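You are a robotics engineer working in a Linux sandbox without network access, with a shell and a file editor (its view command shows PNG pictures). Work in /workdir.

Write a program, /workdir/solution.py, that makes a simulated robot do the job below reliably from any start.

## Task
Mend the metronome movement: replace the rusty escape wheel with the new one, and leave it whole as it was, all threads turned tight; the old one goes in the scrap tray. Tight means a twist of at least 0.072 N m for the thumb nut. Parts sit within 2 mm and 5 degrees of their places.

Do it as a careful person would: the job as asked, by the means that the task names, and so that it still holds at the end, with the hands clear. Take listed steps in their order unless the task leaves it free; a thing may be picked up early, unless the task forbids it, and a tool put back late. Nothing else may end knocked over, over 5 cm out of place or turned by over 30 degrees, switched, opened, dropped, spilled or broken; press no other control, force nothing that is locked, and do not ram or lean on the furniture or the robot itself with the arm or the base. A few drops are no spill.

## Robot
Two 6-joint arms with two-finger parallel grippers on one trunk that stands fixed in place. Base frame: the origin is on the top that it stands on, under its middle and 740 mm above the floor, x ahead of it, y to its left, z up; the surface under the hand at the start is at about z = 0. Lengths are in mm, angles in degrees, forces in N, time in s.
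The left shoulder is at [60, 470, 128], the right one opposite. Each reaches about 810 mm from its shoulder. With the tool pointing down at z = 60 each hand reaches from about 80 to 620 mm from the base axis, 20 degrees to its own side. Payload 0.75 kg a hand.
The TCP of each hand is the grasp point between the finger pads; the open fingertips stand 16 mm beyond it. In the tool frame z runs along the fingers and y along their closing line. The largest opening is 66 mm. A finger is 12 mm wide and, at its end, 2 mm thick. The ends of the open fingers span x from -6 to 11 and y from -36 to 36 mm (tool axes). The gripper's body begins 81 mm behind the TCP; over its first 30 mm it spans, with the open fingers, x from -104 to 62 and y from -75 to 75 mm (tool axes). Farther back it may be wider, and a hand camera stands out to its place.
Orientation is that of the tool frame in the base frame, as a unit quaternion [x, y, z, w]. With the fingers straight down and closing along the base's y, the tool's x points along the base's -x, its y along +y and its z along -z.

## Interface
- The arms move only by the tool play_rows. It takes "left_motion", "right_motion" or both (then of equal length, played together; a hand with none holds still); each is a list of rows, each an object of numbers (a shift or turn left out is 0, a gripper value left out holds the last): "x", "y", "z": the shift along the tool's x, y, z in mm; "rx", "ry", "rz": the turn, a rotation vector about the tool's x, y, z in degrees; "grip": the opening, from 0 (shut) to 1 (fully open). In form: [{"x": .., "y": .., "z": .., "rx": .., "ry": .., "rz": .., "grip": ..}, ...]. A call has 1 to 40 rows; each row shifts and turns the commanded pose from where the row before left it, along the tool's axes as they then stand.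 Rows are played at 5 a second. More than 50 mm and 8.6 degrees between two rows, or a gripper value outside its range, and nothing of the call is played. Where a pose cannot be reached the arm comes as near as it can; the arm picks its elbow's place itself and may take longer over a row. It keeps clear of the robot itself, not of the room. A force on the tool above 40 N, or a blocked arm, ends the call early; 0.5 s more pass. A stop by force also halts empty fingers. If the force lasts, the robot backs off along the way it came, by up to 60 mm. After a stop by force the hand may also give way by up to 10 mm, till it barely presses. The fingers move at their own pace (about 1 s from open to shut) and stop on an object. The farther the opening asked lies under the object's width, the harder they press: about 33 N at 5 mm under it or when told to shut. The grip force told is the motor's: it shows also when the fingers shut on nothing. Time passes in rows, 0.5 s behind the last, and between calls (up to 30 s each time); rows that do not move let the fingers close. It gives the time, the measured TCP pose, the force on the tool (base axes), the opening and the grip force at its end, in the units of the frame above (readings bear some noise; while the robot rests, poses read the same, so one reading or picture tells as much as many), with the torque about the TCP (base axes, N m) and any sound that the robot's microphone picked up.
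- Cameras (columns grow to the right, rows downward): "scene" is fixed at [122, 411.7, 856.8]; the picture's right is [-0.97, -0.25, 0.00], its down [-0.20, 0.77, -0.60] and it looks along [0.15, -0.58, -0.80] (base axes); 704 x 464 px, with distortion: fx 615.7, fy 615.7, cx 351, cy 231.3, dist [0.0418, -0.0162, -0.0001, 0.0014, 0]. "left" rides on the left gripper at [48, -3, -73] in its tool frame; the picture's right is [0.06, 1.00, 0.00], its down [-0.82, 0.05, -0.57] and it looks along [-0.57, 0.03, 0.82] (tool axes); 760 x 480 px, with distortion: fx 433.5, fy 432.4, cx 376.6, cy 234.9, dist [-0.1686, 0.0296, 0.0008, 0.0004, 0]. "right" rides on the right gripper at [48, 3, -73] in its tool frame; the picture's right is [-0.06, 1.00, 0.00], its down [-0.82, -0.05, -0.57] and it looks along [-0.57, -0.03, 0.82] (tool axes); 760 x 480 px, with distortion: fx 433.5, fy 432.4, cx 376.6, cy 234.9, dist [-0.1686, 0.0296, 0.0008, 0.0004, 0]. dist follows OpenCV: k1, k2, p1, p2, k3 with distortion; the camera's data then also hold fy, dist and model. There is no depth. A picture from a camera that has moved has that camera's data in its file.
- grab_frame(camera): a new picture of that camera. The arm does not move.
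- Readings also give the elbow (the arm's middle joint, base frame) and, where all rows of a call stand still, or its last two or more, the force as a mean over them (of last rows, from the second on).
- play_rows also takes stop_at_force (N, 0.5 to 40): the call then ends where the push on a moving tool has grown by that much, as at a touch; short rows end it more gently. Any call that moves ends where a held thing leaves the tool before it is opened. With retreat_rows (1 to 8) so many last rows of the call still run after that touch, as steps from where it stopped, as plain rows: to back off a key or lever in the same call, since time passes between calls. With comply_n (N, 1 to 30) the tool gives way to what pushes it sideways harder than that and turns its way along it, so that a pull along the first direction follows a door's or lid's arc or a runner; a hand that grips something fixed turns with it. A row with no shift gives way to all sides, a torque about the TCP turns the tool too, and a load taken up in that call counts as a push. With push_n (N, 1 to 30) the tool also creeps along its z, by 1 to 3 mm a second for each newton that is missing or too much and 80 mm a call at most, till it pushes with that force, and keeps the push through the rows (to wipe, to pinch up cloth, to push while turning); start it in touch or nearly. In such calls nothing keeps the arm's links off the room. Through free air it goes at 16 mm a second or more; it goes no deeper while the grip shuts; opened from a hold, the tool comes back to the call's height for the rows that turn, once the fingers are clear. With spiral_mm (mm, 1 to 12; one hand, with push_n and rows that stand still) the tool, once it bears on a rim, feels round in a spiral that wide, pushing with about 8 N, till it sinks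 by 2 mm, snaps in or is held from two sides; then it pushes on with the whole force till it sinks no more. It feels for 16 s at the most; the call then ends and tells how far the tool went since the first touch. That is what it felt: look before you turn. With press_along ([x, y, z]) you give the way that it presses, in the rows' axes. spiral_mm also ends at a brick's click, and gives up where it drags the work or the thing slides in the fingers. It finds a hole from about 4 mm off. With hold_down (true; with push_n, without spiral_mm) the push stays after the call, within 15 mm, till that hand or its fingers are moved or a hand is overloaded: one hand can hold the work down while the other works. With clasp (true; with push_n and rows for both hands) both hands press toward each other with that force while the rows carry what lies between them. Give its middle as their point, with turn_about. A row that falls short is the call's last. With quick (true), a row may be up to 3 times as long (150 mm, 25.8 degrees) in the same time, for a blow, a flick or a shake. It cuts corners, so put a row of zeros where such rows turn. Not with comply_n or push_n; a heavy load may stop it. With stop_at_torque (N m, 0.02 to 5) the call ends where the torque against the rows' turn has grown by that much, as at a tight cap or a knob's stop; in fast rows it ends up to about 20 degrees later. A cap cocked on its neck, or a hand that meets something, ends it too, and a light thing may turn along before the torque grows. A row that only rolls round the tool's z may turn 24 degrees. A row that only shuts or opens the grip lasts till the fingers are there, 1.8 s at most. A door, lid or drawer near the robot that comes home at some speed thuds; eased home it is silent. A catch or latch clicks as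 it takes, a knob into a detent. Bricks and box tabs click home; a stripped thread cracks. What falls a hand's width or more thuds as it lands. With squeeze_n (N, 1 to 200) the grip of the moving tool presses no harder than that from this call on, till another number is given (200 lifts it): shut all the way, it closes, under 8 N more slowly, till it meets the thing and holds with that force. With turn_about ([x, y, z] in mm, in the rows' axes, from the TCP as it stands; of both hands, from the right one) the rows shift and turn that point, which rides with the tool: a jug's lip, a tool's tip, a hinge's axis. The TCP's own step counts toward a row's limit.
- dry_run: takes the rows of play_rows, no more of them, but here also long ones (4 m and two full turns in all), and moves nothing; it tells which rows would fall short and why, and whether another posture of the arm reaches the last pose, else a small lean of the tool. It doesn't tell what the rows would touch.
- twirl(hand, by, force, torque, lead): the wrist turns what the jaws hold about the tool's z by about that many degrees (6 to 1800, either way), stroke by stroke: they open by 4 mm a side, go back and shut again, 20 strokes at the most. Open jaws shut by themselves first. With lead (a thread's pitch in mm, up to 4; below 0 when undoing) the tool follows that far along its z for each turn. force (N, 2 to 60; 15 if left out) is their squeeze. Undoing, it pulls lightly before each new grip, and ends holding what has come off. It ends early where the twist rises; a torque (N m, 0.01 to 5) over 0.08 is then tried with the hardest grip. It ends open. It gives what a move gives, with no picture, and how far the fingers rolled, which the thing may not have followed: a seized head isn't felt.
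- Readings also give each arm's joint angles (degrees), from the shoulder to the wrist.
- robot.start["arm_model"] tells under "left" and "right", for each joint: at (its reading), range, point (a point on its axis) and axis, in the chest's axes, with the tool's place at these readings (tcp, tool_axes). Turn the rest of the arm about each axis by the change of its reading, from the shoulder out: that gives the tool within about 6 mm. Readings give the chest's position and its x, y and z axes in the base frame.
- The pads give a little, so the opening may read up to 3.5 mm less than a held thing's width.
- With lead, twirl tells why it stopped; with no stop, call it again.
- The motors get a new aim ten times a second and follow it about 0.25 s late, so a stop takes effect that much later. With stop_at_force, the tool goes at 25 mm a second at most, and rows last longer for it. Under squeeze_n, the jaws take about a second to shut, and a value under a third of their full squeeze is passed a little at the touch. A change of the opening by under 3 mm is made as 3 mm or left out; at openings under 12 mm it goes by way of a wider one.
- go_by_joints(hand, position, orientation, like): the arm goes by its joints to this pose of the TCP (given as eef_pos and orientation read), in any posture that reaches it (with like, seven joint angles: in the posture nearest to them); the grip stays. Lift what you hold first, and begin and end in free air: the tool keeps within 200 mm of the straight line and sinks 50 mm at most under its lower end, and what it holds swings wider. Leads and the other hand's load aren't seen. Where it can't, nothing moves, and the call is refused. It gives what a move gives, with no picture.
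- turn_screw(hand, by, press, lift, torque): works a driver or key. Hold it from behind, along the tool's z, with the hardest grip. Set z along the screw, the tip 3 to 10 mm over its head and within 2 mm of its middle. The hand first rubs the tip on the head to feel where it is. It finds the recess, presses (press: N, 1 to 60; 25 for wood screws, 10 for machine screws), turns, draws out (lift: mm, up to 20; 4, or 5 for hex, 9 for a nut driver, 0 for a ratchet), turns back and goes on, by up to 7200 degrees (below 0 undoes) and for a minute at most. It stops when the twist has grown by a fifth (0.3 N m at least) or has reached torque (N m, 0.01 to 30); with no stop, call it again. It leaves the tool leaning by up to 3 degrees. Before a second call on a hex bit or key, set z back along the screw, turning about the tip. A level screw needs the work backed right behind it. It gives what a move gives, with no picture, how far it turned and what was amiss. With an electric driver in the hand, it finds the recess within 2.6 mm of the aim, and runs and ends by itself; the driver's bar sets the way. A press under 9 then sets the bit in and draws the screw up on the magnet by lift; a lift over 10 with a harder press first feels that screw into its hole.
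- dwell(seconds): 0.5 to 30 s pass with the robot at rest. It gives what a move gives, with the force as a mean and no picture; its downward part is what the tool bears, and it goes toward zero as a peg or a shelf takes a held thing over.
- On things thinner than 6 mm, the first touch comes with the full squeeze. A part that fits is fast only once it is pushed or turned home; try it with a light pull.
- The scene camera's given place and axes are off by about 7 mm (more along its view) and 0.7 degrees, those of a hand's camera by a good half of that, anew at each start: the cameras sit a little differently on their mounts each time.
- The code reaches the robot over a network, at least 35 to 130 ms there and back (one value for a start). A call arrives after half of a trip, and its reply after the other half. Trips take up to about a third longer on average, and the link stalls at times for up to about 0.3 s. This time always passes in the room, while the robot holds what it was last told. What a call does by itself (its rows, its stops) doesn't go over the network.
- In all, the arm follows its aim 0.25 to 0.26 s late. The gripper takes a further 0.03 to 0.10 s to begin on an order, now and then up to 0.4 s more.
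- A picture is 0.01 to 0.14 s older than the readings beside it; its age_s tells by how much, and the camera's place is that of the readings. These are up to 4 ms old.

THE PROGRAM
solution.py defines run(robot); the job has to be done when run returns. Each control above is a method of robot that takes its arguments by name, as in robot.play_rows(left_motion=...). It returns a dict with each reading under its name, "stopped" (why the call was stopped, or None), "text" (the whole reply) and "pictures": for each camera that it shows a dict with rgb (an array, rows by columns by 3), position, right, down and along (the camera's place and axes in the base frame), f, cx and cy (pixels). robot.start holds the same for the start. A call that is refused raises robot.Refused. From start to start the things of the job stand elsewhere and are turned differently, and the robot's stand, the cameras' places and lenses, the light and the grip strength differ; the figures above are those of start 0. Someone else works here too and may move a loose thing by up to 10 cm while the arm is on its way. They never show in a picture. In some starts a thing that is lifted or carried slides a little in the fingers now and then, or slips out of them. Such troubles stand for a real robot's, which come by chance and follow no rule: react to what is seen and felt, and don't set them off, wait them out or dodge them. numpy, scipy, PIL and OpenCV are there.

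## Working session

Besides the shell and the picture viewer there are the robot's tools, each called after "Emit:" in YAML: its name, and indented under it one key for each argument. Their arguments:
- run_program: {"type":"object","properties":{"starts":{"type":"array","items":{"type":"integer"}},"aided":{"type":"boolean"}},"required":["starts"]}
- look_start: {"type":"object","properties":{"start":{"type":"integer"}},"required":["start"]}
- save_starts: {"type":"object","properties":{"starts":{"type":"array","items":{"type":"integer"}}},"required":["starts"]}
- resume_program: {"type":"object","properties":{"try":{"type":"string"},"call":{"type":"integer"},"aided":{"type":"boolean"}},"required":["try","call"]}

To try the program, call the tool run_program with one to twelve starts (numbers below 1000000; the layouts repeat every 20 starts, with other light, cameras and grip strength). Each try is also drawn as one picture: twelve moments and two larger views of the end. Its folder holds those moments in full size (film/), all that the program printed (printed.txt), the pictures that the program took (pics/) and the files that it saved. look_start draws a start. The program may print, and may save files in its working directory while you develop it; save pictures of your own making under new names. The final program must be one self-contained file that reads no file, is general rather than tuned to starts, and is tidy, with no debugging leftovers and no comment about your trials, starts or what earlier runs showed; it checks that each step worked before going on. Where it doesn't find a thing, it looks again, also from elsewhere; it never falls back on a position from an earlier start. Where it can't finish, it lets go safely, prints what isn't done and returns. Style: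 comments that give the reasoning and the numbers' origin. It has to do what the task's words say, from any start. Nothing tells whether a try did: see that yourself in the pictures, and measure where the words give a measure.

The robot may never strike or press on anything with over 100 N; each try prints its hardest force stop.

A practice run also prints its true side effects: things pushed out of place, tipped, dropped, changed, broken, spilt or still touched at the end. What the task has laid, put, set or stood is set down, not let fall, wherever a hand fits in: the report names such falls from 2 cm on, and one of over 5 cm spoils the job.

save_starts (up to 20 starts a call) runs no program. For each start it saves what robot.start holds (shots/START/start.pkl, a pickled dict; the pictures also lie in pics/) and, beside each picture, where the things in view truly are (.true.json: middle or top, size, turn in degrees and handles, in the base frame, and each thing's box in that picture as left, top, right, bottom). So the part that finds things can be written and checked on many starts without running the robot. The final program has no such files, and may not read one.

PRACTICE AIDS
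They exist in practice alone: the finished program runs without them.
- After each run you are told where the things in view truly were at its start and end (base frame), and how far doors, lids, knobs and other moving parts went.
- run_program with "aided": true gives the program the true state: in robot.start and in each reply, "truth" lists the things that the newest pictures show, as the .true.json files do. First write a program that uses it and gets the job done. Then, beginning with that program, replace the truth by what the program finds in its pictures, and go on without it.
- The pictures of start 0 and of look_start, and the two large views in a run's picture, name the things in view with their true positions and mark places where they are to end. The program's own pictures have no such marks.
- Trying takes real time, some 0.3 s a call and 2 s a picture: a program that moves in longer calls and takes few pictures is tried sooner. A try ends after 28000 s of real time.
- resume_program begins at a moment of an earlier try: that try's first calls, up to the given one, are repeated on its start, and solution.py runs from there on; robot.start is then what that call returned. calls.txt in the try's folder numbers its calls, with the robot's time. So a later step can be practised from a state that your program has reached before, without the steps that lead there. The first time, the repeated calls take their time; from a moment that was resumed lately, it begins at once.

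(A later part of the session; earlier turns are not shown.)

```bash
cd /workdir && cat parts/40_find.py; sed -n 1,250p parts/50_bench.py
```

```text
# --------------------------------------------------------------------------------------
# Finding things: colour suggests places, and the wire model decides.
# --------------------------------------------------------------------------------------

CELL = 2.0                              # mm
NEAR, FAR = 100.0, 500.0                # ground is searched from the trunk's foot to as far as the hands reach
GROUND = np.stack(np.meshgrid(np.arange(NEAR, FAR, CELL), np.arange(-450, 450, CELL), BOARD, indexing="ij"), -1)[:, :, 0]


def cell(points):
    """Where the points lie in an image of the ground, as a row of its pixels."""
    return (points - GROUND[0, 0])[None, :, 1::-1] / CELL


def blurred(image, sigma):
    return cv2.GaussianBlur(np.float32(image), (0, 0), sigma)


def tints(picture):
    """Log green, log red over green and log green over blue. The last two hardly change with the
    light: board 0 and 0.1, table 0.15 and 0.3, brass 0.25 and 0.8, tray 1 and 0.1, case 0.6 and 0.4,
    rust 0.4 and 0.35."""
    red, green, blue = np.moveaxis(blurred(picture.log, 1.0), 2, 0)
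    return green, red - green, green - blue


def brass(picture):
    """Where it mirrors a lamp, brass is as bright as the camera can tell."""
    _, redness, yellowness = tints(picture)
    return (yellowness > 0.52) & (redness < 0.48) | (picture.rgb[..., :2].min(axis=2) > 235)


def red(picture):
    _, redness, yellowness = tints(picture)
    return (redness > 0.7) & (yellowness < 0.3)


def mahogany(picture):
    _, redness, yellowness = tints(picture)
    return (redness > 0.4) & (np.abs(yellowness - 0.42) < 0.2)


def rust(picture):
    """The wooden case is as brown as rust, so patches longer than the wheel (80 px from close by) are left out."""
    light, redness, yellowness = tints(picture)
    brown = (np.abs(redness - 0.48) < 0.24) & (np.abs(yellowness - 0.38) < 0.2) & (light < np.median(light))
    _, patches, sizes, _ = cv2.connectedComponentsWithStats(np.uint8(blurred(brown, 3) > 0.3))
    return brown & (sizes[:, 2:4].max(axis=1) < 110)[patches]


def steel(picture):
    """The nuts are as grey as the board, but have edges that run all ways."""
    xx, xy, yy = (blurred(v, 3.5) for v in picture.tensor)
    _, redness, yellowness = tints(picture)
    return ((xx + yy) / 2 - np.hypot((xx - yy) / 2, xy) > (0.6 * picture.EDGE) ** 2) & (redness < 0.2) & (yellowness < 0.3)


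def from_above(picture, image):
    """The image laid on the ground, and which cells the picture shows from within half a metre."""
    points = GROUND.reshape(-1, 3)
    shown = np.linalg.norm(points - picture.eye[:3, 3], axis=1) < 500
    shown[shown] = picture.shows(points[shown])
    shown = cv2.erode(np.uint8(shown).reshape(GROUND.shape[:2]), np.ones((7, 7))) > 0
    return picture.sample(np.float32(image), picture.project(points).reshape(*shown.shape, 2)), shown


def bare_board(picture):
    """Which cells are seen as bare board, and which as something else. The board is the smooth,
    light, greenish grey that fills most of any view near the movement."""
    gx, gy = (cv2.Sobel(blurred(picture.log.mean(axis=2), 1.2), cv2.CV_32F, *d) / 8 for d in ((1, 0), (0, 1)))
    cells, shown = from_above(picture, np.dstack([*tints(picture), cv2.dilate(np.hypot(gx, gy), np.ones((3, 3)))]))
    grey = shown & (cells[..., 1] < 0.09) & (cells[..., 2] < 0.25)
    if grey.sum() < 500:
        return grey & False, grey & False
    usual = np.median(cells[grey], axis=0)
    tint = np.linalg.norm(cv2.medianBlur(cells, 3)[..., 1:3] - usual[1:3], axis=2)
    bare = (tint < 0.1) & (np.abs(cells[..., 0] - usual[0]) < 0.7) & (cells[..., 3] < 0.015 + 1.5 * usual[3])
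    return shown & bare, shown & ~bare


class Thing:
    """Something to look for. cue marks the pixels that may show it, share is the least part of its
    edges that must be found, tilts are the ways in which it can lie, and turns the turns about its
    axis that look different."""

    def __init__(self, name, shape, cue, radius, share, turns, tilts=(0,)):
        self.name, self.shape, self.cue, self.radius = name, shape, cue, radius
        self.share, self.turns, self.tilts = share, turns, tilts
        self.pose = None

    @property
    def middle(self):
        return carry(self.pose, self.shape.pivot)

    def suspects(self, picture):
        """Points on the ground behind patches of the thing's colour and size, the likeliest first."""
        cells, shown = from_above(picture, picture.mask(self.cue))
        size = self.radius / CELL
        patch = blurred(cells * shown, 0.6 * size) - blurred(cells * shown, 1.5 * size)
        peaks = (patch > 0.13) & (patch == cv2.dilate(patch, np.ones((int(2 * size) | 1,) * 2)))
        peaks[[0, -1]] = False
        return GROUND[peaks][np.argsort(-patch[peaks])]

    def coloured(self, pictures, T):
        """The part of the shape's edge points at which the pictures have the thing's colour."""
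        values = [picture.mask(self.cue)[v, u] for picture in pictures
                  for u, v in picture.visible(self.shape, T)[1].round().astype(int)]
        return np.sum(values) / max(len(values), 1)

    def credible(self, pictures, fit):
        """Enough of it is in view, it is neither under the table nor inside a known thing, and it has its colour."""
        core = carry(fit.T, 0.6 * self.shape.corners + 0.4 * self.shape.corners.mean(axis=0))
        inside = np.any([shape.distance(carry(inverse(T), core)) < 0 for shape, T in pictures[0].blockers], axis=0)
        return (fit.shown > max(0.2 * len(self.shape.points), 60) * len(pictures) and self.shape.lowest(fit.T) > -5
                and inside.mean() < 0.3 and self.coloured(pictures, fit.T) > 0.6)

    def guesses(self, picture, point, tilt, ground):
        """Poses at rest at this ground height, in the picture's line of sight to the point at that height."""
        pixel = picture.project((point + (ground - BOARD) * UP)[None])
        for turn in self.turns if tilt == 0 else range(0, 360, 20):
            T = spin(turn) @ pose(rotation((0, tilt, 0)))
            T[2, 3] = ground - self.shape.lowest(T)
            middle = carry(T, self.shape.pivot)
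            yield shift(*(picture.ground(pixel, middle[2])[0] - middle)) @ T

    def recognise(self, pictures, point, grounds, tilt, sigma, mm):
        """The best fit within about mm of the point. The first picture sifts the guesses. A small
        thing's few edges fit many places by chance, so it keeps more of them."""
        first, breadth = pictures[0], 3 + 600 // len(self.shape.points)
        starts = [start for ground in grounds for guess in self.guesses(first, point, tilt, ground)
                  for start in first.slides(self.shape, guess, mm, breadth)]
        fits = [refine([first], self.shape, T, sigma, (5, 3)) for T in starts if self.coloured([first], T) > 0.35]
        fits = sorted(fits, key=lambda fit: -fit.score)[:4 * breadth]
        fits = [refine(pictures, self.shape, fit.T, sigma) for fit in fits]
        fit = best([fit for fit in fits if self.credible(pictures, fit)] + [NO_FIT])
        if tilt and fit.shown:
            fit = best(refine(pictures, self.shape, fit.T @ spin(turn), sigma) for turn in self.turns)
        return fit

    def aslant(self, pictures, T, sigma):
        """The best fit of a flat thing that rests on something else: in the line of sight of a poor
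        fit T that has it level, or straight under where it last was."""
        first, heights = pictures[0], range(20, 81, 12)
        pixel = first.project(T[None, :3, 3])
        levels = [pose(T[:3, :3], first.ground(pixel, z)[0]) @ spin(turn) for z in heights for turn in (0, 180)]
        levels += [shift(z=z - self.pose[2, 3]) @ self.pose for z in heights if self.pose is not None]
        starts = [level @ pose(rotation(rotation((0, 0, way)) @ (lean, 0, 0)))
                  for level in levels for way in range(0, 360, 45) for lean in (10, 26)]
        fits = [refine([first], self.shape, start, sigma, (14, 9, 6, 3)) for start in starts]
        fits = [refine(pictures, self.shape, fit.T, sigma, (12, 9, 7, 5, 4, 3, 2, 2))
                for fit in sorted(fits, key=lambda fit: -fit.score)[:12]]
        return best([fit for fit in fits if self.credible(pictures, fit)] + [NO_FIT])


# --------------------------------------------------------------------------------------
# The bench: what is where, and how a hand gets about, looks, picks up and puts down.
# --------------------------------------------------------------------------------------

TRAVEL = 122.0      # TCP height at which the fingertips clear the metronome's case, the tallest thing
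HOVER = 105.0       # the highest that the TCP must stand upright over the movement
UPRIGHT = 12.0      # degrees within which a part counts as standing; a wheel tips at 11


class Part(Thing):
    """A part that comes out of the movement. home is its place there, and tip the height of the pin
    that it goes on. The pads hold it at its point grip, across width, with squeeze; over the
    movement the hand has one of the yaws."""

    def __init__(self, *thing, home, tip, grip, width, squeeze, yaws, fitted=True):
        super().__init__(*thing)
        self.home, self.tip, self.grip = np.array(home, float), tip, np.array(grip, float)
        self.width, self.squeeze, self.yaws = width, squeeze, yaws
        self.round = len(self.tilts) > 1
        # While it is on its pin: how far above its home it sits, and how it is turned.
        self.fitted, self.lift, self.turn = fitted, 0.0, 0.0
        self.failed = []                    # the tool's poses in picks and puts that failed

    def grasp(self, yaw, pitch=0.0, lean=(0, 0, 0)):
        """The tool's pose that holds it, with the fingertips 2 mm clear of what it lies on. lean is a
        rotation vector that turns the hand about the grip."""
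        point = carry(self.pose, self.grip)
        tool = nudge(np.r_[0, 0, 0, lean], point) @ hand(point, yaw, pitch) @ shift(*-PAD)
        return shift(z=max(self.shape.lowest(self.pose) + 1.5 - finger_solids(self.width).lowest(tool), 0)) @ tool


class Bench:
    """The things, the arm that is at work, and what it holds."""

    def __init__(self, robot):
        self.robot = robot
        self.arms = [Arm(robot, side) for side in ("left", "right")]
        self.held = self.hold = None            # the held part, and its pose in the tool's frame
        # The nuts are gripped clear of the plate, the wheels by their rims at the one yaw (and its
        # opposite) that leaves the fingers room, and the plate by its square knob.
        self.nuts = [Part(f"thumb nut {k + 1}", NUT, steel, 13, 0.56, [0], (0, 50, 90, 180), home=(*stud, NUT_FOOT),
                          tip=STUD_TOP, grip=(0, 0, 8), width=14.5, squeeze=15, yaws=range(0, 360, 15))
                     for k, stud in enumerate(STUDS)]
        self.plate = Part("the front plate", PLATE, brass, 38, 0.6, range(0, 360, 12), home=(0, 0, PLATE_FOOT),
                          tip=STUD_TOP, grip=(*KNOB, 9), width=13.5, squeeze=30, yaws=(0, 180, 90, -90))
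        self.old, self.new = (
            Part(name, WHEEL, cue, 12, 0.53, np.arange(0, 90, 7.5), (0, 66, 160), home=(*ESCAPE, WHEEL_FOOT), tip=PIN_TOP,
                 grip=(0, 0, 19), width=23, squeeze=20, yaws=(-65, 115), fitted=cue is rust)
            for name, cue in (("the rusty wheel", rust), ("the new wheel", brass)))
        self.parts = [*self.nuts, self.plate, self.old, self.new]
        self.tray = Thing("the scrap tray", TRAY, red, 48, 0.55, range(0, 180, 12))
        self.movement = Thing("the movement", FRAME, brass, 45, 0.58, range(0, 360, 12))
        self.case = np.zeros(GROUND.shape[:2])  # each cell's votes for having the wooden case on it
        self.around = (self.arms[0].tool[:3, 3] + self.arms[1].tool[:3, 3]) / 2 * (1, 1, 0)

    # ---- Getting about

    def clear(self):
        """The TCP height for going across. A held part, which may slip, is carried just high enough
        to clear the nuts and the plate's knob."""
        if not self.held:
            return TRAVEL
        tool = self.arm.tool
        return KNOB_TOP + 7 + tool[2, 3] - self.held.shape.lowest(tool @ self.hold)

    def travel(self, goal, width=None):
        """Up, across and down to the goal."""
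        arm, clear = self.arm, self.clear()
        if goal is None:
            raise Trouble("a place is out of reach")
        self.rise()
        if goal[2, 3] < clear - 6:
            arm.toward(shift(z=clear - goal[2, 3]) @ goal, speed=200, width=width)
        arm.move(goal, 120 if goal[2, 3] < clear - 6 else 200, width)

    def rise(self):
        arm, clear = self.arm, self.clear()
        if arm.tool[2, 3] < clear - (3 if self.held else 10):
            arm.toward(shift(z=clear - arm.tool[2, 3]) @ arm.tool)

    def park(self):
        """High and to its own side, out of the other arm's way and view."""
        self.travel(hand((300, np.copysign(330, self.arm.chain.points[0, 1]), 250), 0), OPENING)

    def use(self, arm):
        """Changes arms. Each reckons places a little differently; the movement ties the two together."""
        if arm is not self.arm:
            self.park()
            known, self.arm = self.movement.pose, arm
            self.find_movement()
            for thing in (self.tray, *self.parts):
                if thing.pose is not None and known is not None:
                    thing.pose = arm.place @ inverse(known) @ thing.pose

    def arm_for(self, *needs):
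        """The arm that best meets all the needs, else the one that best meets the first. A need is a
        point, and the mm by which the upright hand may fall short of it and lean instead. With 6 mm
        to spare the elbow is bent enough for fine moves."""
        def spare(arm, needs):
            return min(min(arm.spare(point) + slack for point, slack in needs), 40)
        able = [arm for arm in self.arms if spare(arm, needs) > 6]
        return max(able or self.arms, key=lambda arm: spare(arm, needs if able else needs[:1]) + 15 * (arm is self.arm))

    def seat(self, part, x=None):
        """A fitted part's pose in the movement."""
        play = self.arm.calibration.place(x, Calibration.PLAY) if part is self.plate else np.eye(4)
        return play @ shift(*part.home + part.lift * UP) @ spin(part.turn)

    def assembly(self, *without):
        """The shape of the movement as it now is."""
        shape = FRAME
        for part in self.parts:
            if part.fitted:
                part.pose = self.arm.place @ self.seat(part)
                if part not in without:
                    shape = shape.joined(part.shape, self.seat(part))
        return shape

    def things(self, but=None):
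        """The shapes and poses of all that is known to stand about."""
        self.movement.shape = self.assembly(but)
        if but is self.plate:               # the back plate has the same outline, so it is blanked out
            self.movement.shape = self.movement.shape.joined(CAGE, np.eye(4))
        loose = [part for part in self.parts if not part.fitted and part is not self.held]
        return [(thing.shape, thing.pose) for thing in [self.movement, self.tray, *loose]
                if thing is not but and thing.pose is not None]

    def roomiest(self, options, part):
        """Of (cost, tool pose) the reachable pose that leaves the hand most room, up to 10 mm, and the
        wrist and the elbow far from their ends. Under 2 mm of room, a touch is likely. What spoilt an
        earlier try may be something unknown, such as a peg, so poses like that one are shunned."""
        things, fingers = self.things(part), finger_solids(part.width + 9)
        case = cv2.morphologyEx(np.uint8(self.case > 0), cv2.MORPH_OPEN, np.ones((15, 15)))     # wider than a wheel
        from_case = CELL * np.minimum(cv2.distanceTransform(1 - case, cv2.DIST_L2, 5), 50)
        scored = []
        for cost, goal in options:
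            q = None if goal is None else self.arm.solve(goal)
            if q is None:
                continue
            bulk = carry(goal, BULK)
            x, _, z = bulk.T
            room = min(10, z.min() - BOARD,
                       np.min(FAR + 0.36 * z - x),      # the leaflet leans back by 20 degrees beyond the ground
                       np.min(np.maximum(Picture.sample(from_case, cell(bulk))[0], z - CASE_TOP)),
                       *(shape.hull.distance(carry(inverse(T), bulk)).min() - 4 for shape, T in things),
                       *(clearance(thing, (fingers, goal)) for thing in things))
            cost += 8 * sum((goal[:3, 1] @ T[:3, 1]) ** 4 * (goal[:3, 2] @ T[:3, 2]) ** 20 for T in part.failed)
            cost += 5 * max(2 - room, 0) + abs(q[5]) / 90 + 0.6 * max(38 - q[2], 0)
            if room > -4:
                scored.append((room - cost, room, goal))
        if not scored:
            raise Trouble(f"the hand cannot get at {part.name}")
        log("roomiest", part.name, len(scored), max(scored, key=lambda option: option[0])[:2])
        return max(scored, key=lambda option: option[0])[2]

    # ---- Looking

    def look(self, target=None, tag="m"):
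        """A picture for finding the target; the held part is measured in it on the way."""
        picture = self.arm.look()
        snap(self, picture, tag)
        if self.held:
            self.check_hold(picture)
            picture.blockers.append((self.held.shape, self.held.pose))
        if self.arm.tool[2, 3] > TRAVEL:
            cells, shown = from_above(picture, mahogany(picture))
            self.case = np.clip(self.case + shown * (2 * cells - 1), -2, 2)
        picture.blockers += self.things(target)
        return picture

    def tour(self, target, centre):
        """Pictures from 200 mm up of the ground about the centre, in widening rings, and then again
        from another side."""
        for turn in (0, 55):
            for radius, count in ((0, 1), (110, 5), (230, 9)):
                ring = [centre + rotation((0, 0, turn + 360 * k / count)) @ (radius, 0, 0) for k in range(count)]
                for point in sorted(ring, key=self.arm.spare, reverse=True):
                    view = self.arm.viewing(np.r_[np.clip(point[0], 190, 430), point[1], BOARD], 200, turn, 0.55)
                    if view is not None and 130 < point[0] < 490:
                        self.travel(view, None if self.held else OPENING)
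                        yield self.look(target, "tour")

    def find_movement(self):
        """Finds the movement from above, and at the first time calibrates the arm on it."""
        arm, movement = self.arm, self.movement
        movement.pose = None
        for picture in self.tour(movement, self.around):
            for point in movement.suspects(picture)[:3] if arm.seated else ():
                fit = movement.recognise([picture], point, [BOARD], 0, (20, 15, 4, 8), 40)
                log("movement?", point, fit.share, fit.shown, fit.T[:3, 3])
                if fit.share > movement.share and fit.shown > 300:
                    arm.calibration.x[Calibration.PLACE] = *fit.T[:2, 3], heading(fit.T[:3, 0])
                    arm.calibration.jolt(20, 6)
                    self.learn(picture, fit, NO_FIT)
                    return self.overlook(2 if arm.trained else 5)
        raise Trouble("the movement is not to be seen")

    def overlook(self, count):
        """Close looks at the movement. Different rolls and leans tell the joints' errors apart."""
        arm = self.arm
        views = [(150, 20, 0, 0), (120, 110, 0, 0), (120, -70, 0, 0), (125, 0, 18, -8), (115, 50, 0, 12)]
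        for height, turn, outward, sideways in views[:count]:
            middle = self.movement.middle
            view = hand((*middle[:2], height), arm.bearing(middle) + turn) @ shift(0.15 * (height - middle[2]))
            self.travel(arm.within_reach(arm.leaned(view, middle, outward, sideways), middle))
            self.sight()
        arm.trained = True

    def expected(self, picture):
        """The movement's pose, as the picture would have it under a calibration x."""
        calibration, q, eye = self.arm.calibration, self.arm.q, picture.eye
        return lambda x: eye @ inverse(calibration.eye(q, x)) @ calibration.place(x)

    def learn(self, picture, frame, plate):
        """Takes in the fits of the frame and of the plate on it."""
        calibration, expected = self.arm.calibration, self.expected(picture)
        floor = (0.08, 0.08, 0.2, 0.12, 0.12, 0.06)
        calibration.learn(expected, frame, FRAME.pivot, floor)
        if plate.shown:
            calibration.learn(lambda x: expected(x) @ self.seat(self.plate, x), plate, PLATE.pivot, floor)
        self.movement.pose = self.arm.place
        self.around = self.movement.middle
        picture.eye = self.arm.eye

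    def sight(self, part=None):
        """Looks at the movement, and so learns where the hand truly is beside it. A part in it
        whose height is in doubt is left out of the model and then measured."""
        arm = self.arm
        picture = self.look(self.movement)
        shape, T, others = self.assembly(part), arm.place, picture.blockers
        picture.blockers = blockers = others + ([(part.shape, part.pose)] if part else [])
        sigma = np.maximum(2 * arm.calibration.spread(self.expected(picture), shape.pivot), (1, 1, 0.5, 0.5))
        fit = locate([picture], shape, T, sigma, 2 * sigma[:2].max())
        if fit.share < 0.62 and fit.shown > 80:
            fit = best([fit] + [locate([picture], shape, T @ nudge((0, 0, z, 0, 0, turn), shape.pivot),
                                       np.maximum(sigma, (8, 2, 1, 4)), 25)
                                for z in (-sigma[1], sigma[1]) for turn in (-6, 0, 6)])
        moved = by_kind(offset(inverse(T) @ fit.T, shape.pivot))
        log("sight", fit.share, fit.shown, "sigma", sigma, "moved", moved, "play", arm.calibration.x[Calibration.PLAY])
        if fit.shown > 80:
            if fit.share < 0.5:
                self.movement.pose = None
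                raise Trouble("the movement is not where it was")
            if np.any(moved > 1.5 * sigma):
                arm.calibration.jolt(moved[0], moved[3])
            plate = NO_FIT
            if self.plate.fitted and part is not self.plate:
```

```bash
cd /workdir && sed -n 251,500p parts/50_bench.py
```

```text
                frame, lid = self.assembly(part, self.plate), fit.T @ self.seat(self.plate)
                picture.blockers = blockers + [(frame, fit.T)]
                plate = refine([picture], PLATE, lid, (1, 1, 0.5, 1), (4, 3, 2, 2))
                picture.blockers = blockers + [(PLATE, lid)]
                fit = refine([picture], frame, fit.T, (1, 1, 0.5, 1), (4, 3, 2, 2))
            self.learn(picture, fit, plate)
        picture.blockers = others
        if part:
            self.gauge(picture, part)
        self.assembly()

    def gauge(self, picture, part):
        """Measures how high a part sits on its pin. One picture cannot tell height from distance, so
        the part is taken to be on the pin's axis, but for some leeway across the view."""
        T = self.arm.place @ self.seat(part)
        across = unit(picture.eye[:3, 0] * (1, 1, 0))
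        sigma = (0.5, 3, 1, 1) if part is self.plate else (0.15, 3, 0.1, 3)
        fit = best(refine([picture], part.shape, shift(*aside * across + z * UP) @ T @ spin(turn), sigma, (4, 3, 2, 2))
                   for z in (-2, 0, 2) for aside in (-0.7, 0, 0.7) for turn in (part.turns if part.round else [0]))
        log("gauge", part.name, fit.share, fit.shown, offset(inverse(self.arm.place @ shift(*part.home)) @ fit.T))
        if fit.share < 0.45:
            part.pose, part.fitted = T, False
            raise Trouble(f"{part.name} is not on its pin")
        part.lift += (inverse(T) @ fit.T)[2, 3]
        if part.round:
            part.turn += heading((inverse(T) @ fit.T)[:3, 0])
        if part not in self.nuts:
            # On anything but its seat, a wheel or the plate would sit at least 2 mm higher.
            if part.lift > 1.5:
                part.pose, part.fitted = fit.T, False
                raise Trouble(f"{part.name} is not down on its seat")
            part.lift = 0.0

    def find(self, thing):
        """Finds a loose thing: first where it last was, then all about, with either arm."""
        centre = self.around if thing.pose is None else thing.middle
        if thing.pose is not None and self.examine(thing, centre):
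            return
        for arm in [self.arm] + [arm for arm in self.arms if arm is not self.arm and not self.held]:
            self.use(arm)
            tried = []
            for picture in self.tour(thing, centre):
                if thing is self.old:       # it may lie on a known thing, and none has its colour
                    del picture.blockers[1:]
                fresh = [point for point in thing.suspects(picture) if all(norm(point - other) > 25 for other in tried)]
                tried += fresh[:2]
                if any(self.examine(thing, point) for point in fresh[:2]):
                    return
        raise Trouble(f"{thing.name} is not to be found")

    def examine(self, thing, point):
        """Two close looks at the point, from sides where the movement does not hide it. True if the
        thing is there."""
        arm, pictures = self.arm, []
        for turn in (40, -40, 100, -100, 150, -150):
            view = arm.viewing(point, TRAVEL + thing.radius, turn)
            if view is None or len(pictures) == 2:
                continue
            back = inverse(arm.place)
            aim, eye = carry(back, [point + 5 * UP]), carry(back, (view @ arm.calibration.mount())[:3, 3])
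            self.things(thing)
            if self.movement.shape.distance(aim)[0] < 8 or not self.movement.shape.hides(aim, eye, 5)[0]:
                self.travel(view, None if self.held else OPENING)
                pictures.append(self.look(thing, "examine"))
        if not pictures:
            return False
        ring = point + 5 * UP + rotation(np.outer(range(0, 360, 30), UP)) @ (thing.radius, 0, 0)
        pictures.sort(key=lambda picture: -np.sum(picture.shows(ring)))
        fit = self.identify(thing, pictures, point)
        log("examined", thing.name, point, fit.share, fit.shown, fit.T[:3, 3], tilt(fit.T), heading(fit.T[:3, 0]), thing.coloured(pictures, fit.T))
        if fit.share < thing.share:
            return False
        thing.pose = fit.T
        if thing in self.parts:
            at = inverse(arm.place) @ fit.T
            miss = at[:3, 3] - thing.home
            if norm(miss[:2]) < 2.5 and -3 < miss[2] < (5.5 if thing in self.nuts else 1.5) and tilt(at) < UPRIGHT:
                thing.fitted, thing.lift = True, max(miss[2], 0) * (thing in self.nuts)
        return True

    def identify(self, thing, pictures, point):
        """The best fit of the thing near the point: as it last lay, or in any way that it can lie, on
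        the board, the table, the tray's floor or a level of the movement."""
        upright, toppled = (5, 2, 0.5, 6), (5, 3, 8, 8)
        grounds = [BOARD, 0, BOARD + TRAY_FLOOR] + [30, 45, PLATE_TOP] * (norm((point - self.around)[:2]) < 80)
        fit = NO_FIT
        if thing.pose is not None:
            fit = locate(pictures, thing.shape, thing.pose, upright if tilt(thing.pose) < 3 else toppled, 20, 3)
            fit = fit if thing.credible(pictures, fit) else NO_FIT
        for lean in thing.tilts:
            # A nut or a wheel fits fairly well the wrong way up too, so all its ways are compared.
            if len(thing.tilts) > 1 or fit.share < thing.share + 0.1:
                fit = best([fit, thing.recognise(pictures, point, grounds, lean, toppled if lean else upright, 30)])
        if thing is self.plate and fit.share < 0.72:
            fit = best([fit, thing.aslant(pictures, fit.T, toppled)])
        return fit

    def free_spot(self, part, arms, away=0):
        """A point on the bare board, about this far away from the movement, with room for the part and
        the open fingers, that these arms reach. Room for the plate is kept while it is still to be parked."""
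        bare, taken = np.zeros((2, *GROUND.shape[:2]), bool)
        points = GROUND.reshape(-1, 3)
        far = np.max([np.linalg.norm(points - arm.chain.points[0], axis=1) for arm in arms], axis=0)
        cost = np.where(far < 555, np.abs(np.linalg.norm(points - self.around, axis=1) - away) + 0.3 * far, np.inf)
        waiting = [self.plate] * (self.plate.fitted and self.old.fitted and part is not self.plate) + [part]
        for count, picture in enumerate(self.tour(None, self.around)):
            seen = bare_board(picture)
            bare, taken = bare | seen[0], taken | seen[1]
            room = CELL * cv2.distanceTransform(np.uint8(bare & ~taken), cv2.DIST_L2, 5).ravel()
            for thing in waiting:
                size = (60 if thing is self.plate else 28) * (1 if count < 8 else 0.75)
                costs = np.where(room > size, cost, np.inf)
                spot = points[costs.argmin()]
                if np.isfinite(costs.min()):
                    room = np.minimum(room, np.linalg.norm(points - spot, axis=1) - size)
                elif thing is part or count < 4:
                    break
            else:
                log("spot", part.name, count, spot)
                return spot
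        raise Trouble(f"there is no room for {part.name}")

    # ---- Picking up and putting down

    def close(self, part):
        """Shuts the fingers on the part. They centre it, and square the plate's knob."""
        arm = self.arm
        arm.shut(part.squeeze)
        if not -5 < arm.width - part.width < 2:
            arm.open(part.width + 8)
            raise Trouble(f"the fingers missed {part.name}")
        hold = inverse(arm.tool) @ part.pose
        self.held, self.hold, part.fitted = part, shift(y=-carry(hold, part.grip)[1]) @ hold, False
        self.closed = self.hold

    def check_hold(self, picture):
        """Measures the held part in the fingers."""
        part, tool = self.held, self.arm.tool
        if self.arm.width < part.width - 5.5:
            raise Trouble(f"{part.name} has slipped out")
        tight = locate([picture], part.shape, tool @ self.closed, (1, 0.3, 0.5, 3), 3)
        wide = locate([picture], part.shape, tool @ self.hold, (3, 3, 6, 3), 6, 3)
        log("hold", part.name, self.arm.width, "tight", tight.share, tight.shown, offset(inverse(tool @ self.closed) @ tight.T, part.grip), "wide", wide.share, offset(inverse(tool @ self.closed) @ wide.T, part.grip))
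        part.pose = wide.T if wide.share > tight.share + 0.1 else tight.T
        self.hold = inverse(tool) @ part.pose

    def withdraw(self):
        """Opens the fingers if they are shut, and draws them back along their length."""
        arm = self.arm
        if arm.squeeze > 2:
            arm.open(arm.width + 9)
        if arm.tool[2, 3] < TRAVEL - 10:
            arm.toward(arm.tool @ shift(z=-24), speed=40)

    def let_go(self):
        self.held.pose, self.held = self.arm.tool @ self.hold, None
        self.withdraw()

    def grasps(self, part):
        """The costs and tool poses of the ways to take a loose part."""
        axis, leaning, turned = part.pose[:3, 2], tilt(part.pose), heading(part.pose[:3, 0])
        if not part.round:                  # square to the plate's knob, even if it lies aslant
            return [(cost + abs(pitch), part.grasp(turned + yaw, pitch, rotvec(swing(UP, axis))))
                    for cost, yaw in enumerate(part.yaws) for pitch in (0, -4, 4, -8, 8, -16, 16, -24)]
        if leaning < UPRIGHT:               # best so that a wheel goes in turned as the old one was
            return [(2 * (k % 6 > 0) - pitch, part.grasp(turned + part.yaws[0] + 15 * k, pitch))
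                    for k in range(24) for pitch in (0, -4, -8, -16, -24)]
        # A toppled part is taken across a diameter, best the level one, with the hand leaning halfway
        # toward its axis: the other half is made up in setting it down.
        lying = 45 < leaning < 135
        ways = [(abs(pitch - min(leaning / 2, 36)) / 3 + abs(roll) / 2, part.grasp(way + yaw, side * pitch, roll * axis))
                for way in ([heading(axis)] if leaning < 172 else range(0, 360, 30))
                for yaw, side in ((0, 1), (180, -1)) for pitch in (36, 30, 20, 10, 0, -12, -24)
                for roll in (0, -10, 10, -20, 20)[:5 if lying else 1]]
        if lying and part in self.nuts:     # one that has rolled against something can be had by its two faces
            ways += [(20, part.grasp(heading(axis) + yaw, pitch)) for yaw in (90, -90) for pitch in (0, -12, -24, 20)]
        return ways

    def pick(self, part):
        """Picks up a loose part that has just been found."""
        arm, goal = self.arm, self.roomiest(self.grasps(part), part)
        part.failed.append(goal)
        grasp = inverse(part.pose) @ goal
        self.travel(arm.within_reach(part.pose @ grasp @ shift(z=-32)), part.width + 9)
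        for back, speed in ((9, 60), (0, 30)):
            fit = locate([self.look(part, "pick")], part.shape, part.pose, (3, 0.4, 0.4, 3), 5, 3)
            log("pick", part.name, fit.share, fit.shown, offset(inverse(part.pose) @ fit.T))
            if fit.share < 0.42:
                raise Trouble(f"{part.name} is not where it was")
            part.pose = fit.T
            arm.move(part.pose @ grasp @ shift(z=-back), speed)
        arm.settle(part.pose @ grasp, 0.7, 0.8)
        self.close(part)
        part.failed.clear()
        self.look(None, "held")
        # A wheel that has fallen into the movement may lie partly under the centre wheel, and would
        # lift that off its pin; it is first slid out.
        axis = carry(arm.place, (*CENTRE, 0))
        points = carry(part.pose, part.shape.samples) - axis
        under = CENTRE_RADIUS + 1 - np.linalg.norm(points[points[:, 2] < CENTRE_UNDER, :2], axis=1).min(initial=np.inf)
        if under > 0:
            away = unit((part.middle - axis) * (1, 1, 0)) + 0.4 * UP
            arm.move(shift(*(under + 4) * away) @ arm.tool, 15, free=False)
        arm.toward(shift(z=15) @ arm.tool, speed=30, free=False)

    def standing(self, tool, point):
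        """The tool's pose, turned from this one by 38 degrees at most (its body must clear the board),
        that stands the held part upright on the point."""
        T = tool @ self.hold
        T = pose(rotation(unit(np.cross(T[:3, 2], UP)) * min(tilt(T), 38))) @ T
        return shift(*point[:2] - T[:2, 3], point[2] - self.held.shape.lowest(T)) @ T @ inverse(self.hold)

    def above(self, points):
        """The tool's pose that holds the part 7 mm above the best of these points."""
        arm, options = self.arm, []
        for k, point in enumerate(points):
            for yaw in range(0, 360, 20):
                upright = self.standing(hand(point, yaw), point)
                goal = arm.within_reach(shift(z=7) @ upright, point)
                if goal is not None:
                    turn = norm(rotvec(goal[:3, :3] @ arm.tool[:3, :3].T))
                    cost = k / 4 + turn / 60 + angle_between(goal[:3, 2], upright[:3, 2])
                    if tilt(goal @ self.hold) > 30:     # it will lie, and be taken again from the other side
                        cost += 8 * (arm.solve(nudge((0, 0, 0, 0, 0, 180), point) @ goal) is None)
                    options.append((cost, goal))
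        return self.roomiest(options, self.held)

    def carry_to(self, points, target=None):
        """Carries the held part across to above these points, and takes a picture."""
        goal = self.above(points)
        self.travel(self.arm.within_reach(shift(z=self.clear() - goal[2, 3]) @ goal))
        return self.look(target, "carry")

    def put(self, points):
        """Sets the held part down on one of the points, which it has been carried to."""
        arm, part, above = self.arm, self.held, self.above(points)
        part.failed.append(above)
        arm.move(above, 100)
        arm.settle(above, 4, 5)
        arm.sink(above[2, 3] - 5, 4)            # this far, only friction can hold the arm up
        arm.sink(above[2, 3] - 10, 1)
        part.failed.clear()
        self.let_go()

    def set_down(self, spot):
        self.carry_to([spot])
        self.put([spot])
```

```bash
cd /workdir && cat parts/60_job.py
```

```text
# --------------------------------------------------------------------------------------
# The job.
# --------------------------------------------------------------------------------------

STROKE = 163.0      # degrees either side of the last joint's middle; it can turn by 175
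PITCH = 0.7         # mm a turn, that of an M4 thread
THREAD = 4.0        # mm above its seat at which a nut rests on the start of its thread
LEAN = 25.0         # mm of reach that the hand gains by leaning some 7 degrees


class Job(Bench):
    """Each step can be begun again from whatever a mishap has left."""

    def __init__(self, robot):
        super().__init__(robot)
        self.tight, self.scrapped = set(), False

    def mend(self):
        self.attempt(self.prepare)
        for part in (*self.nuts[::-1], self.plate):
            self.attempt(self.set_aside, part)
        self.attempt(self.scrap)
        for part in (self.new, self.plate, *self.nuts):
            self.attempt(self.refit, part)
        self.attempt(self.inspect)

    def attempt(self, step, *parts, tries=6):
        for count in range(1, tries + 1):
            try:
                log("STEP", step.__name__, *[p.name for p in parts], count, "t", self.arm.reply["t"])
                checkpoint(self, "_".join([step.__name__, *[str(self.parts.index(p)) for p in parts], str(count)]))
                if count > 1:
                    self.recover()
                return step(*parts)
            except Trouble as trouble:
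                log("TROUBLE", trouble)
                if count == tries:
                    raise
                print(f"Trying again: {trouble}.")

    def recover(self):
        """Gets the hand clear, and takes stock. A lost part is looked for first, as it may cover the movement."""
        arm, part = self.arm, self.held
        lost = part and arm.width < part.width - 5.5
        if lost:
            part.pose, self.held = arm.tool @ self.hold, None
            part.pose[2, 3] = BOARD
        if not self.held:
            self.withdraw()
        arm.calibration.jolt(2, 2)
        arm.friction.doubt(0.3)
        self.rise()
        if lost:
            self.examine(part, part.middle)
        if self.movement.pose is not None and not self.held:
            with suppress(Trouble):
                self.overlook(1)
        if self.movement.pose is None:
            self.find_movement()

    def over(self, part):
        """The point above a part's place in the movement that the hand must reach."""
        return carry(self.arm.place, (*(part.home + part.grip)[:2], HOVER))

    def prepare(self):
        """Nothing is taken apart before the new wheel and the tray have been seen."""
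        if self.movement.pose is None:
            self.arm = self.arms[1]
            self.use(self.arms[0])
        self.use(self.arm_for(*((self.over(nut), 0) for nut in self.nuts)))
        self.find(self.tray)
        self.find(self.new)

    # ---- Taking apart

    def set_aside(self, part):
        """Takes a nut or the plate off, and parks it on the board."""
        if not part.fitted and not self.held:
            self.find(part)
            if not part.fitted and part.shape.lowest(part.pose) < BOARD + 6 and (part.round or tilt(part.pose) < 4):
                return                              # it has come to lie beside the movement
        if part.fitted:
            self.use(self.arm_for((self.over(part), 0)))
            if part in self.nuts:
                self.unscrew(part)
        spot = self.free_spot(part, [self.arm])
        if not self.held:
            self.draw(part) if part.fitted else self.pick(part)
        self.set_down(spot)

    def reach_for(self, part, yaw, across):
        """Brings the open fingers about a part in the movement."""
        arm = self.arm
        self.assembly()
        self.travel(shift(z=22) @ part.grasp(yaw), part.width + 8)
        self.sight(part)
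        arm.move(shift(z=9) @ part.grasp(yaw), 40)
        arm.settle(shift(z=8) @ part.grasp(yaw), across + 0.3, 1.5)
        self.sight()
        arm.move(part.grasp(yaw), 20)
        arm.settle(part.grasp(yaw), across, 0.8)

    def yaw_over(self, part):
        """The first of the part's yaws that the wrist can take there, its middle one for a nut."""
        arm, point = self.arm, self.over(part)
        if part in self.nuts:
            return arm.bearing(point)
        yaws = [heading(arm.place[:3, 0]) + yaw for yaw in part.yaws]
        return next(yaw for yaw in yaws if abs(wrap(yaw - arm.bearing(point))) < 155)

    def draw(self, part):
        """Lifts a part straight off its pin."""
        arm = self.arm
        self.reach_for(part, self.yaw_over(part), 0.7)
        rise = part.tip + 4 - part.home[2] - part.lift
        self.close(part)
        self.look(None, "held")
        start = arm.tool
        for height in np.linspace(0, rise, int(rise / 12) + 2)[1:]:
            arm.move(shift(z=height) @ start, 15, free=False)
        if arm.tool[2, 3] - start[2, 3] < rise / 3:         # friction alone costs up to 6 mm of the rise
            arm.move(start, 15, free=False)
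            self.held, part.fitted = None, True
            raise Trouble(f"{part.name} is held fast")
        arm.calibration.jolt(0.5, 0.5)
        arm.calibration.jolt(0.2, 0.2, Calibration.PLAY)
        self.sight()

    def regrip(self, nut, roll):
        """Opens the fingers, rolls them round the nut, and measures its height."""
        arm = self.arm
        arm.open(nut.width + 8)
        arm.twist(carry(arm.place, nut.home), roll)
        arm.calibration.jolt(0.2, 0.3)
        self.sight(nut)
        yaw = arm.yaw_for(nut.middle, roll)
        if norm(arm.miss(nut.grasp(yaw), PAD)[:2]) > 4:         # a sideways move might push the nut
            self.reach_for(nut, yaw, 1.2)
        arm.settle(nut.grasp(yaw), 1.2, 1, PAD)

    def turn(self, nut, roll, squeeze, **options):
        """Grips the nut and turns it. Gives the degrees turned, and whether its torque ended the turn."""
        arm = self.arm
        arm.shut(squeeze)
        if abs(arm.width - nut.width + 0.5) > 3:
            raise Trouble(f"the fingers missed {nut.name}")
        before = arm.roll
        stopped = not arm.twist(carry(arm.place, nut.home), roll, free=False, **options)
        nut.lift = np.clip(nut.lift + (arm.roll - before) / 360 * PITCH, 0, THREAD)
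        log("turn", nut.name, before, arm.roll, stopped, "w", arm.width, arm.reply[arm.side + "_grip_force"], arm.reply[arm.side + "_ft_torque"])
        return abs(arm.roll - before), stopped

    def unscrew(self, nut):
        """Turns a nut by a good turn more than its thread is long, and until it is seen at its end."""
        arm = self.arm
        self.reach_for(nut, arm.yaw_for(self.over(nut), -STROKE), 1.2)
        left = THREAD - nut.lift + 0.9
        for _ in range(16):
            seen = nut.lift > THREAD - 0.9
            left -= self.turn(nut, STROKE, 28 if nut.lift < 1 else nut.squeeze)[0] / 360 * PITCH
            left = max(left, 0 if seen else 0.1, THREAD - nut.lift)
            if left <= 0:
                return arm.open(nut.width + 8)
            self.regrip(nut, -STROKE)
        raise Trouble(f"{nut.name} does not come loose")

    def bring(self, part, destination, slack):
        """Gets the part into a hand that reaches the destination with this slack. If no one arm
        reaches both, or a part that is to be fitted lies on its side, it is stood on the board in between."""
        def fit_to_go(T):
            return self.arm.spare(destination()) + slack > 3 and (part is self.old or tilt(T) < UPRIGHT)

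        def stage():
            # A leaning hand needs some 170 mm of room beside the movement.
            return self.free_spot(part, [self.arm] if fit_to_go(np.eye(4)) else self.arms, 170)
        for _ in range(5):
            spot = None
            if not self.held:
                if not part.fitted:
                    self.find(part)
                if part.fitted and part is not self.old:
                    return                          # it has fallen onto its pin
                source = (self.over(part), 0) if part.fitted else (carry(part.pose, part.grip) + PAD[2] * UP, LEAN)
                arm = self.arm_for(source, (destination(), slack))
                if arm is not self.arm:
                    self.use(arm)
                    continue
                spot = None if fit_to_go(part.pose if part.round else np.eye(4)) else stage()
                self.draw(part) if part.fitted else self.pick(part)
            if spot is None and fit_to_go(pose(DOWN) @ self.hold):
                return
            self.set_down(stage() if spot is None else spot)
        raise Trouble(f"{part.name} cannot be taken up as it must")

    def in_tray(self):
        """Finds the tray and looks into it. However the wheel lies, it covers over 200 mm2 with its colour."""
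        self.find(self.tray)
        if self.old.fitted or self.held:
            return False
        picture = self.arm.look()
        cells = carry(self.tray.pose, np.mgrid[-46:47, -36:37, TRAY_RIM:TRAY_RIM + 1].reshape(3, -1).T)
        u, v = picture.project(cells[picture.shows(cells)]).round().astype(int).T
        log("in tray", picture.mask(rust)[v, u].sum(), len(u))
        return picture.mask(rust)[v, u].sum() > 130

    def scrap(self):
        """Sets the rusty wheel down in the tray, 22 mm or more from its walls."""
        def spots():
            return carry(self.tray.pose, [(0, 0, TRAY_FLOOR)] + [(*c, TRAY_FLOOR) for c in box(0, 0, 24, 14)])

        def destination():
            return max(spots() + 31 * UP, key=self.arm.spare)
        self.scrapped = self.in_tray()
        if not self.scrapped:
            self.bring(self.old, destination, 2 * LEAN)
            fit = locate([self.carry_to(spots(), self.tray)], TRAY, self.tray.pose, (3, 1, 0.5, 2), 12)
            log("tray", fit.share, fit.shown, offset(inverse(self.tray.pose) @ fit.T))
            if fit.share < 0.5:
                raise Trouble("the scrap tray is not where it was")
            self.tray.pose = fit.T
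            self.put(spots())
            self.scrapped = self.in_tray()
        if not self.scrapped:
            raise Trouble("the rusty wheel is not in the tray")

    # ---- Putting together

    def refit(self, part):
        if not part.fitted:
            self.bring(part, lambda: self.over(part), 0)
        if self.held:
            self.thread(part)
        if part in self.nuts:
            self.screw_down(part)

    def thread(self, part):
        """Sets the held part over its pin and lowers it. The pin's cone guides it in from 1 mm off;
        if it lands on the tip, it is lifted and tried again, in the end a little to each side."""
        arm = self.arm
        yaw = arm.yaw_for(self.over(part), STROKE) if part in self.nuts else self.yaw_over(part)

        def goal(height, aside=(0, 0)):
            place = carry(arm.place, (*part.home[:2], height)) + rotation((0, 0, yaw)) @ (*aside, 0)
            if part.round:
                return self.standing(hand(place, yaw), place)
            return pose(arm.place[:3, :3], place) @ inverse(self.hold)

        def astray():
            return (inverse(arm.place) @ arm.tool @ self.hold)[:3, 3] - part.home
        if part is self.plate:                      # it hides what is under it, so look from beside
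            self.travel(max((goal(part.tip + 14) @ shift(y=y) for y in (-95, 95)), key=lambda T: arm.spare(T[:3, 3])))
            arm.calibration.jolt(0.5, 0.5)
            self.sight()
        self.travel(goal(part.tip + 12))
        self.sight()
        for aside in ((0, 0), (0, 0), (0, 0), (0.9, 0), (-0.9, 0), (0, 0.9), (0, -0.9), (1.7, 0), (-1.7, 0)):
            arm.move(goal(part.tip + 3.5, aside), 30)
            self.sight()
            arm.settle(arm.raised(goal(part.tip, aside), 2), 0.35, 0.9, self.hold[:3, 3])
            log("hover", part.name, aside, astray() + part.home * UP - part.tip * UP)
            if arm.sink(goal(part.tip - 3.5)[2, 3]) and norm(astray()[:2]) < 1.8 + norm(aside):
                break
            log("blocked", astray() + part.home * UP - part.tip * UP)
            arm.calibration.jolt(0.3, 0.2)
        else:
            raise Trouble(f"{part.name} does not go on its pin")
        rest = part.home[2] + THREAD * (part in self.nuts)
        for height in np.arange(part.tip - 8, rest + 1.5, -8):
            arm.move(goal(height, aside), 12, free=False)
        arm.sink(goal(rest - 2.5)[2, 3])
        log("rest", part.name, astray())
        if astray()[2] + part.home[2] > rest + 2:
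            raise Trouble(f"{part.name} does not go down its pin")
        part.lift = rest - part.home[2]
        if part in self.nuts:
            self.held, part.fitted = None, True     # the fingers stay shut for the first turn
            self.turn(part, -STROKE, 10, press=0.7, stop_at_torque=0.05)
            return
        self.let_go()
        part.fitted = True
        arm.calibration.jolt(0.5, 0.5)
        if part is self.plate:
            for each in self.arms:
                each.calibration.jolt(0.6, 0.5, Calibration.PLAY)
            self.overlook(3)
        self.sight(part)

    def screw_down(self, nut):
        """Runs the nut down with a light grip, and makes the last two turns slowly with a firm one, up
        to 1.6 times the 0.072 N m asked. It is tight once a fresh grip meets that torque at once. A
        grip of 28 N slips at about 0.19 N m, before the thread comes to harm."""
        arm = self.arm
        if norm(carry(arm.tool, PAD) - carry(arm.place @ self.seat(nut), nut.grip)) > 5:
            self.use(self.arm_for((self.over(nut), 0)))
            arm = self.arm
            self.reach_for(nut, arm.yaw_for(self.over(nut), STROKE), 1.2)
        seated = 0
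        for _ in range(16):
            self.regrip(nut, STROKE)
            if nut.lift > 1.5:
                self.turn(nut, -STROKE, 10, press=0.7, stop_at_torque=0.05)
                continue
            seated += nut.lift < 0.7
            turned, stopped = self.turn(nut, -STROKE, 28, pace=6, stop_at_torque=0.115)
            # A weak hand slips before the stop's torque, yet above the one asked.
            if seated and stopped and turned < 40 or seated > 3:
                self.tight.add(nut)
                arm.calibration.jolt(0.2, 0.2, Calibration.PLAY)
                return arm.open(nut.width + 8)
        raise Trouble(f"{nut.name} does not run down")

    def inspect(self):
        """A last look at the tray, and at the nuts. If they are down, so are the plate and the wheel."""
        for nut in self.nuts:
            if nut.fitted:
                self.travel(self.arm.viewing(self.over(nut) + (PLATE_TOP - HOVER) * UP, TRAVEL), OPENING)
                self.sight(nut)
            if not nut.fitted or nut.lift > 1.0:
                self.tight.discard(nut)
                self.refit(nut)
                raise Trouble(f"{nut.name} was not seated")
        self.scrap()

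    def undone(self):
        items = [f"{part.name} is not fitted" for part in (self.new, self.plate) if not part.fitted]
        items += [f"{nut.name} is not tightened" for nut in self.nuts if nut not in self.tight]
        return items + ["the rusty wheel is not known to be in the tray"] * (not self.scrapped)

    def leave(self):
        """Sets down what is held, and takes the hand away."""
        if self.held:
            self.set_down(self.free_spot(self.held, [self.arm]))
        self.withdraw()
        self.park()


def run(robot):
    job = Job(robot)
    for step in (job.mend, lambda: job.attempt(job.leave, tries=3)):
        try:
            step()
        except Trouble as trouble:
            print(f"Giving up: {trouble}.")
    print("Not done: " + "; ".join(job.undone()) + "." if job.undone() else "The movement is mended.")
```

```bash
cd /workdir && ls runs | tail -12; ./pk 037_start2 | cut -c1-260 | tail -9; echo; ./pk 037_start9 | cut -c1-260 | tail -9; python final.py /tmp/f.py
```

```text
036_start3
036_start6
036_start7
036_start8
037_start10
037_start13
037_start17
037_start18
037_start2
037_start3
037_start7
037_start9
-- SLIP the rusty wheel at [ 46.9
79 pick left something is in the hand's way | tool [347.  57.  53.] lean 0 to 131 cam 8 room (-23.5), (-1.7)) | end [346.75  56.59  47.58] | [([347, 56, 25], 0, -92)]
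84 pick left something is in the hand's way | tool [350.  55.  55.] lean 0 to -84 cam 113 room (-24.0), (-2.3)) | end [351.12  54.28  47.58] | [([347, 56, 25], 0, -92)]
89 pick left something is in the hand's way | tool [348.  55.  53.] lean 0 to 66 cam 68 room (-31.5), (-2.7)) | end [349.55  54.64  47.37] | [([347, 56, 25], 0, -92)]
94 pick left something is in the hand's way | tool [352.  56.  54.] lean 0 to 38 cam 143 room (-29.8), (-1.8)) | end [352.58  55.5   47.49] | [([347, 56, 25], 0, -92)]
99 pick left something is in the hand's way | tool [352.  58.  53.] lean 0 to 98 cam -157 room (-34.6), (-2.3)) | end [353.08  58.58  47.55] | [([347, 56, 25], 0, -92)]
104 pick left something is in the hand's way | tool [350.  55.  54.] lean 0 to 58 cam 113 room (-33.0), (-1.3)) | end [351.25  54.97  47.53] | [([347, 56, 25], 0, -92)]

66 m left stopped in row 7 (left hand): the hel | tool [311. 120.  92.] lean 0 to -49 cam 179 room (9.6), 10) | end [356.67 260.49 101.9 ] | [([279, 31, 25], 0, 66)]
-- SLIP the rusty wheel at [  5.8
-- SLIP the rusty wheel at [-17.5
102 pick left something is in the hand's way | tool [248.  84.  56.] lean 37 to -164 cam 36 room (-24.0), (-1.4)) | end [248.5   83.57  48.52] | [([275, 96, 40], 72, -106)]
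107 pick left something is in the hand's way | tool [248.  84.  57.] lean 37 to -164 cam 36 room (-33.5), (-1.6)) | end [248.97  83.19  49.34] | [([275, 96, 40], 72, -106)]
112 pick left something is in the hand's way | tool [258.  86.  62.] lean 20 to -154 cam -155 room (-37.5), (-2.5)) | end [258.11  86.62  54.13] | [([276, 96, 40], 72, -106)]
117 pick left something is in the hand's way | tool [259.  81.  61.] lean 13 to -114 cam 21 room (-42.7), (-2.1)) | end [256.09  84.59  51.61] | [([276, 96, 40], 72, -106)]
122 pick left something is in the hand's way | tool [248.  85.  56.] lean 37 to -163 cam 36 room (-43.7), (-1.4)) | end [249.26  83.5   48.38] | [([276, 96, 40], 72, -106)]
127 pick left something is in the hand's way | tool [254.  80.  55.] lean 39 to -135 cam 8 room (-46.0), (-2.9)) | end [252.45  83.01  50.64] | [([276, 96, 40], 72, -106)]
undefined set()
unused {'run', '_'}
unused attrs {'matched'}
lines 1920 long [(202, 121), (466, 123), (950, 121), (998, 123), (1145, 122), (1508, 121)]
```

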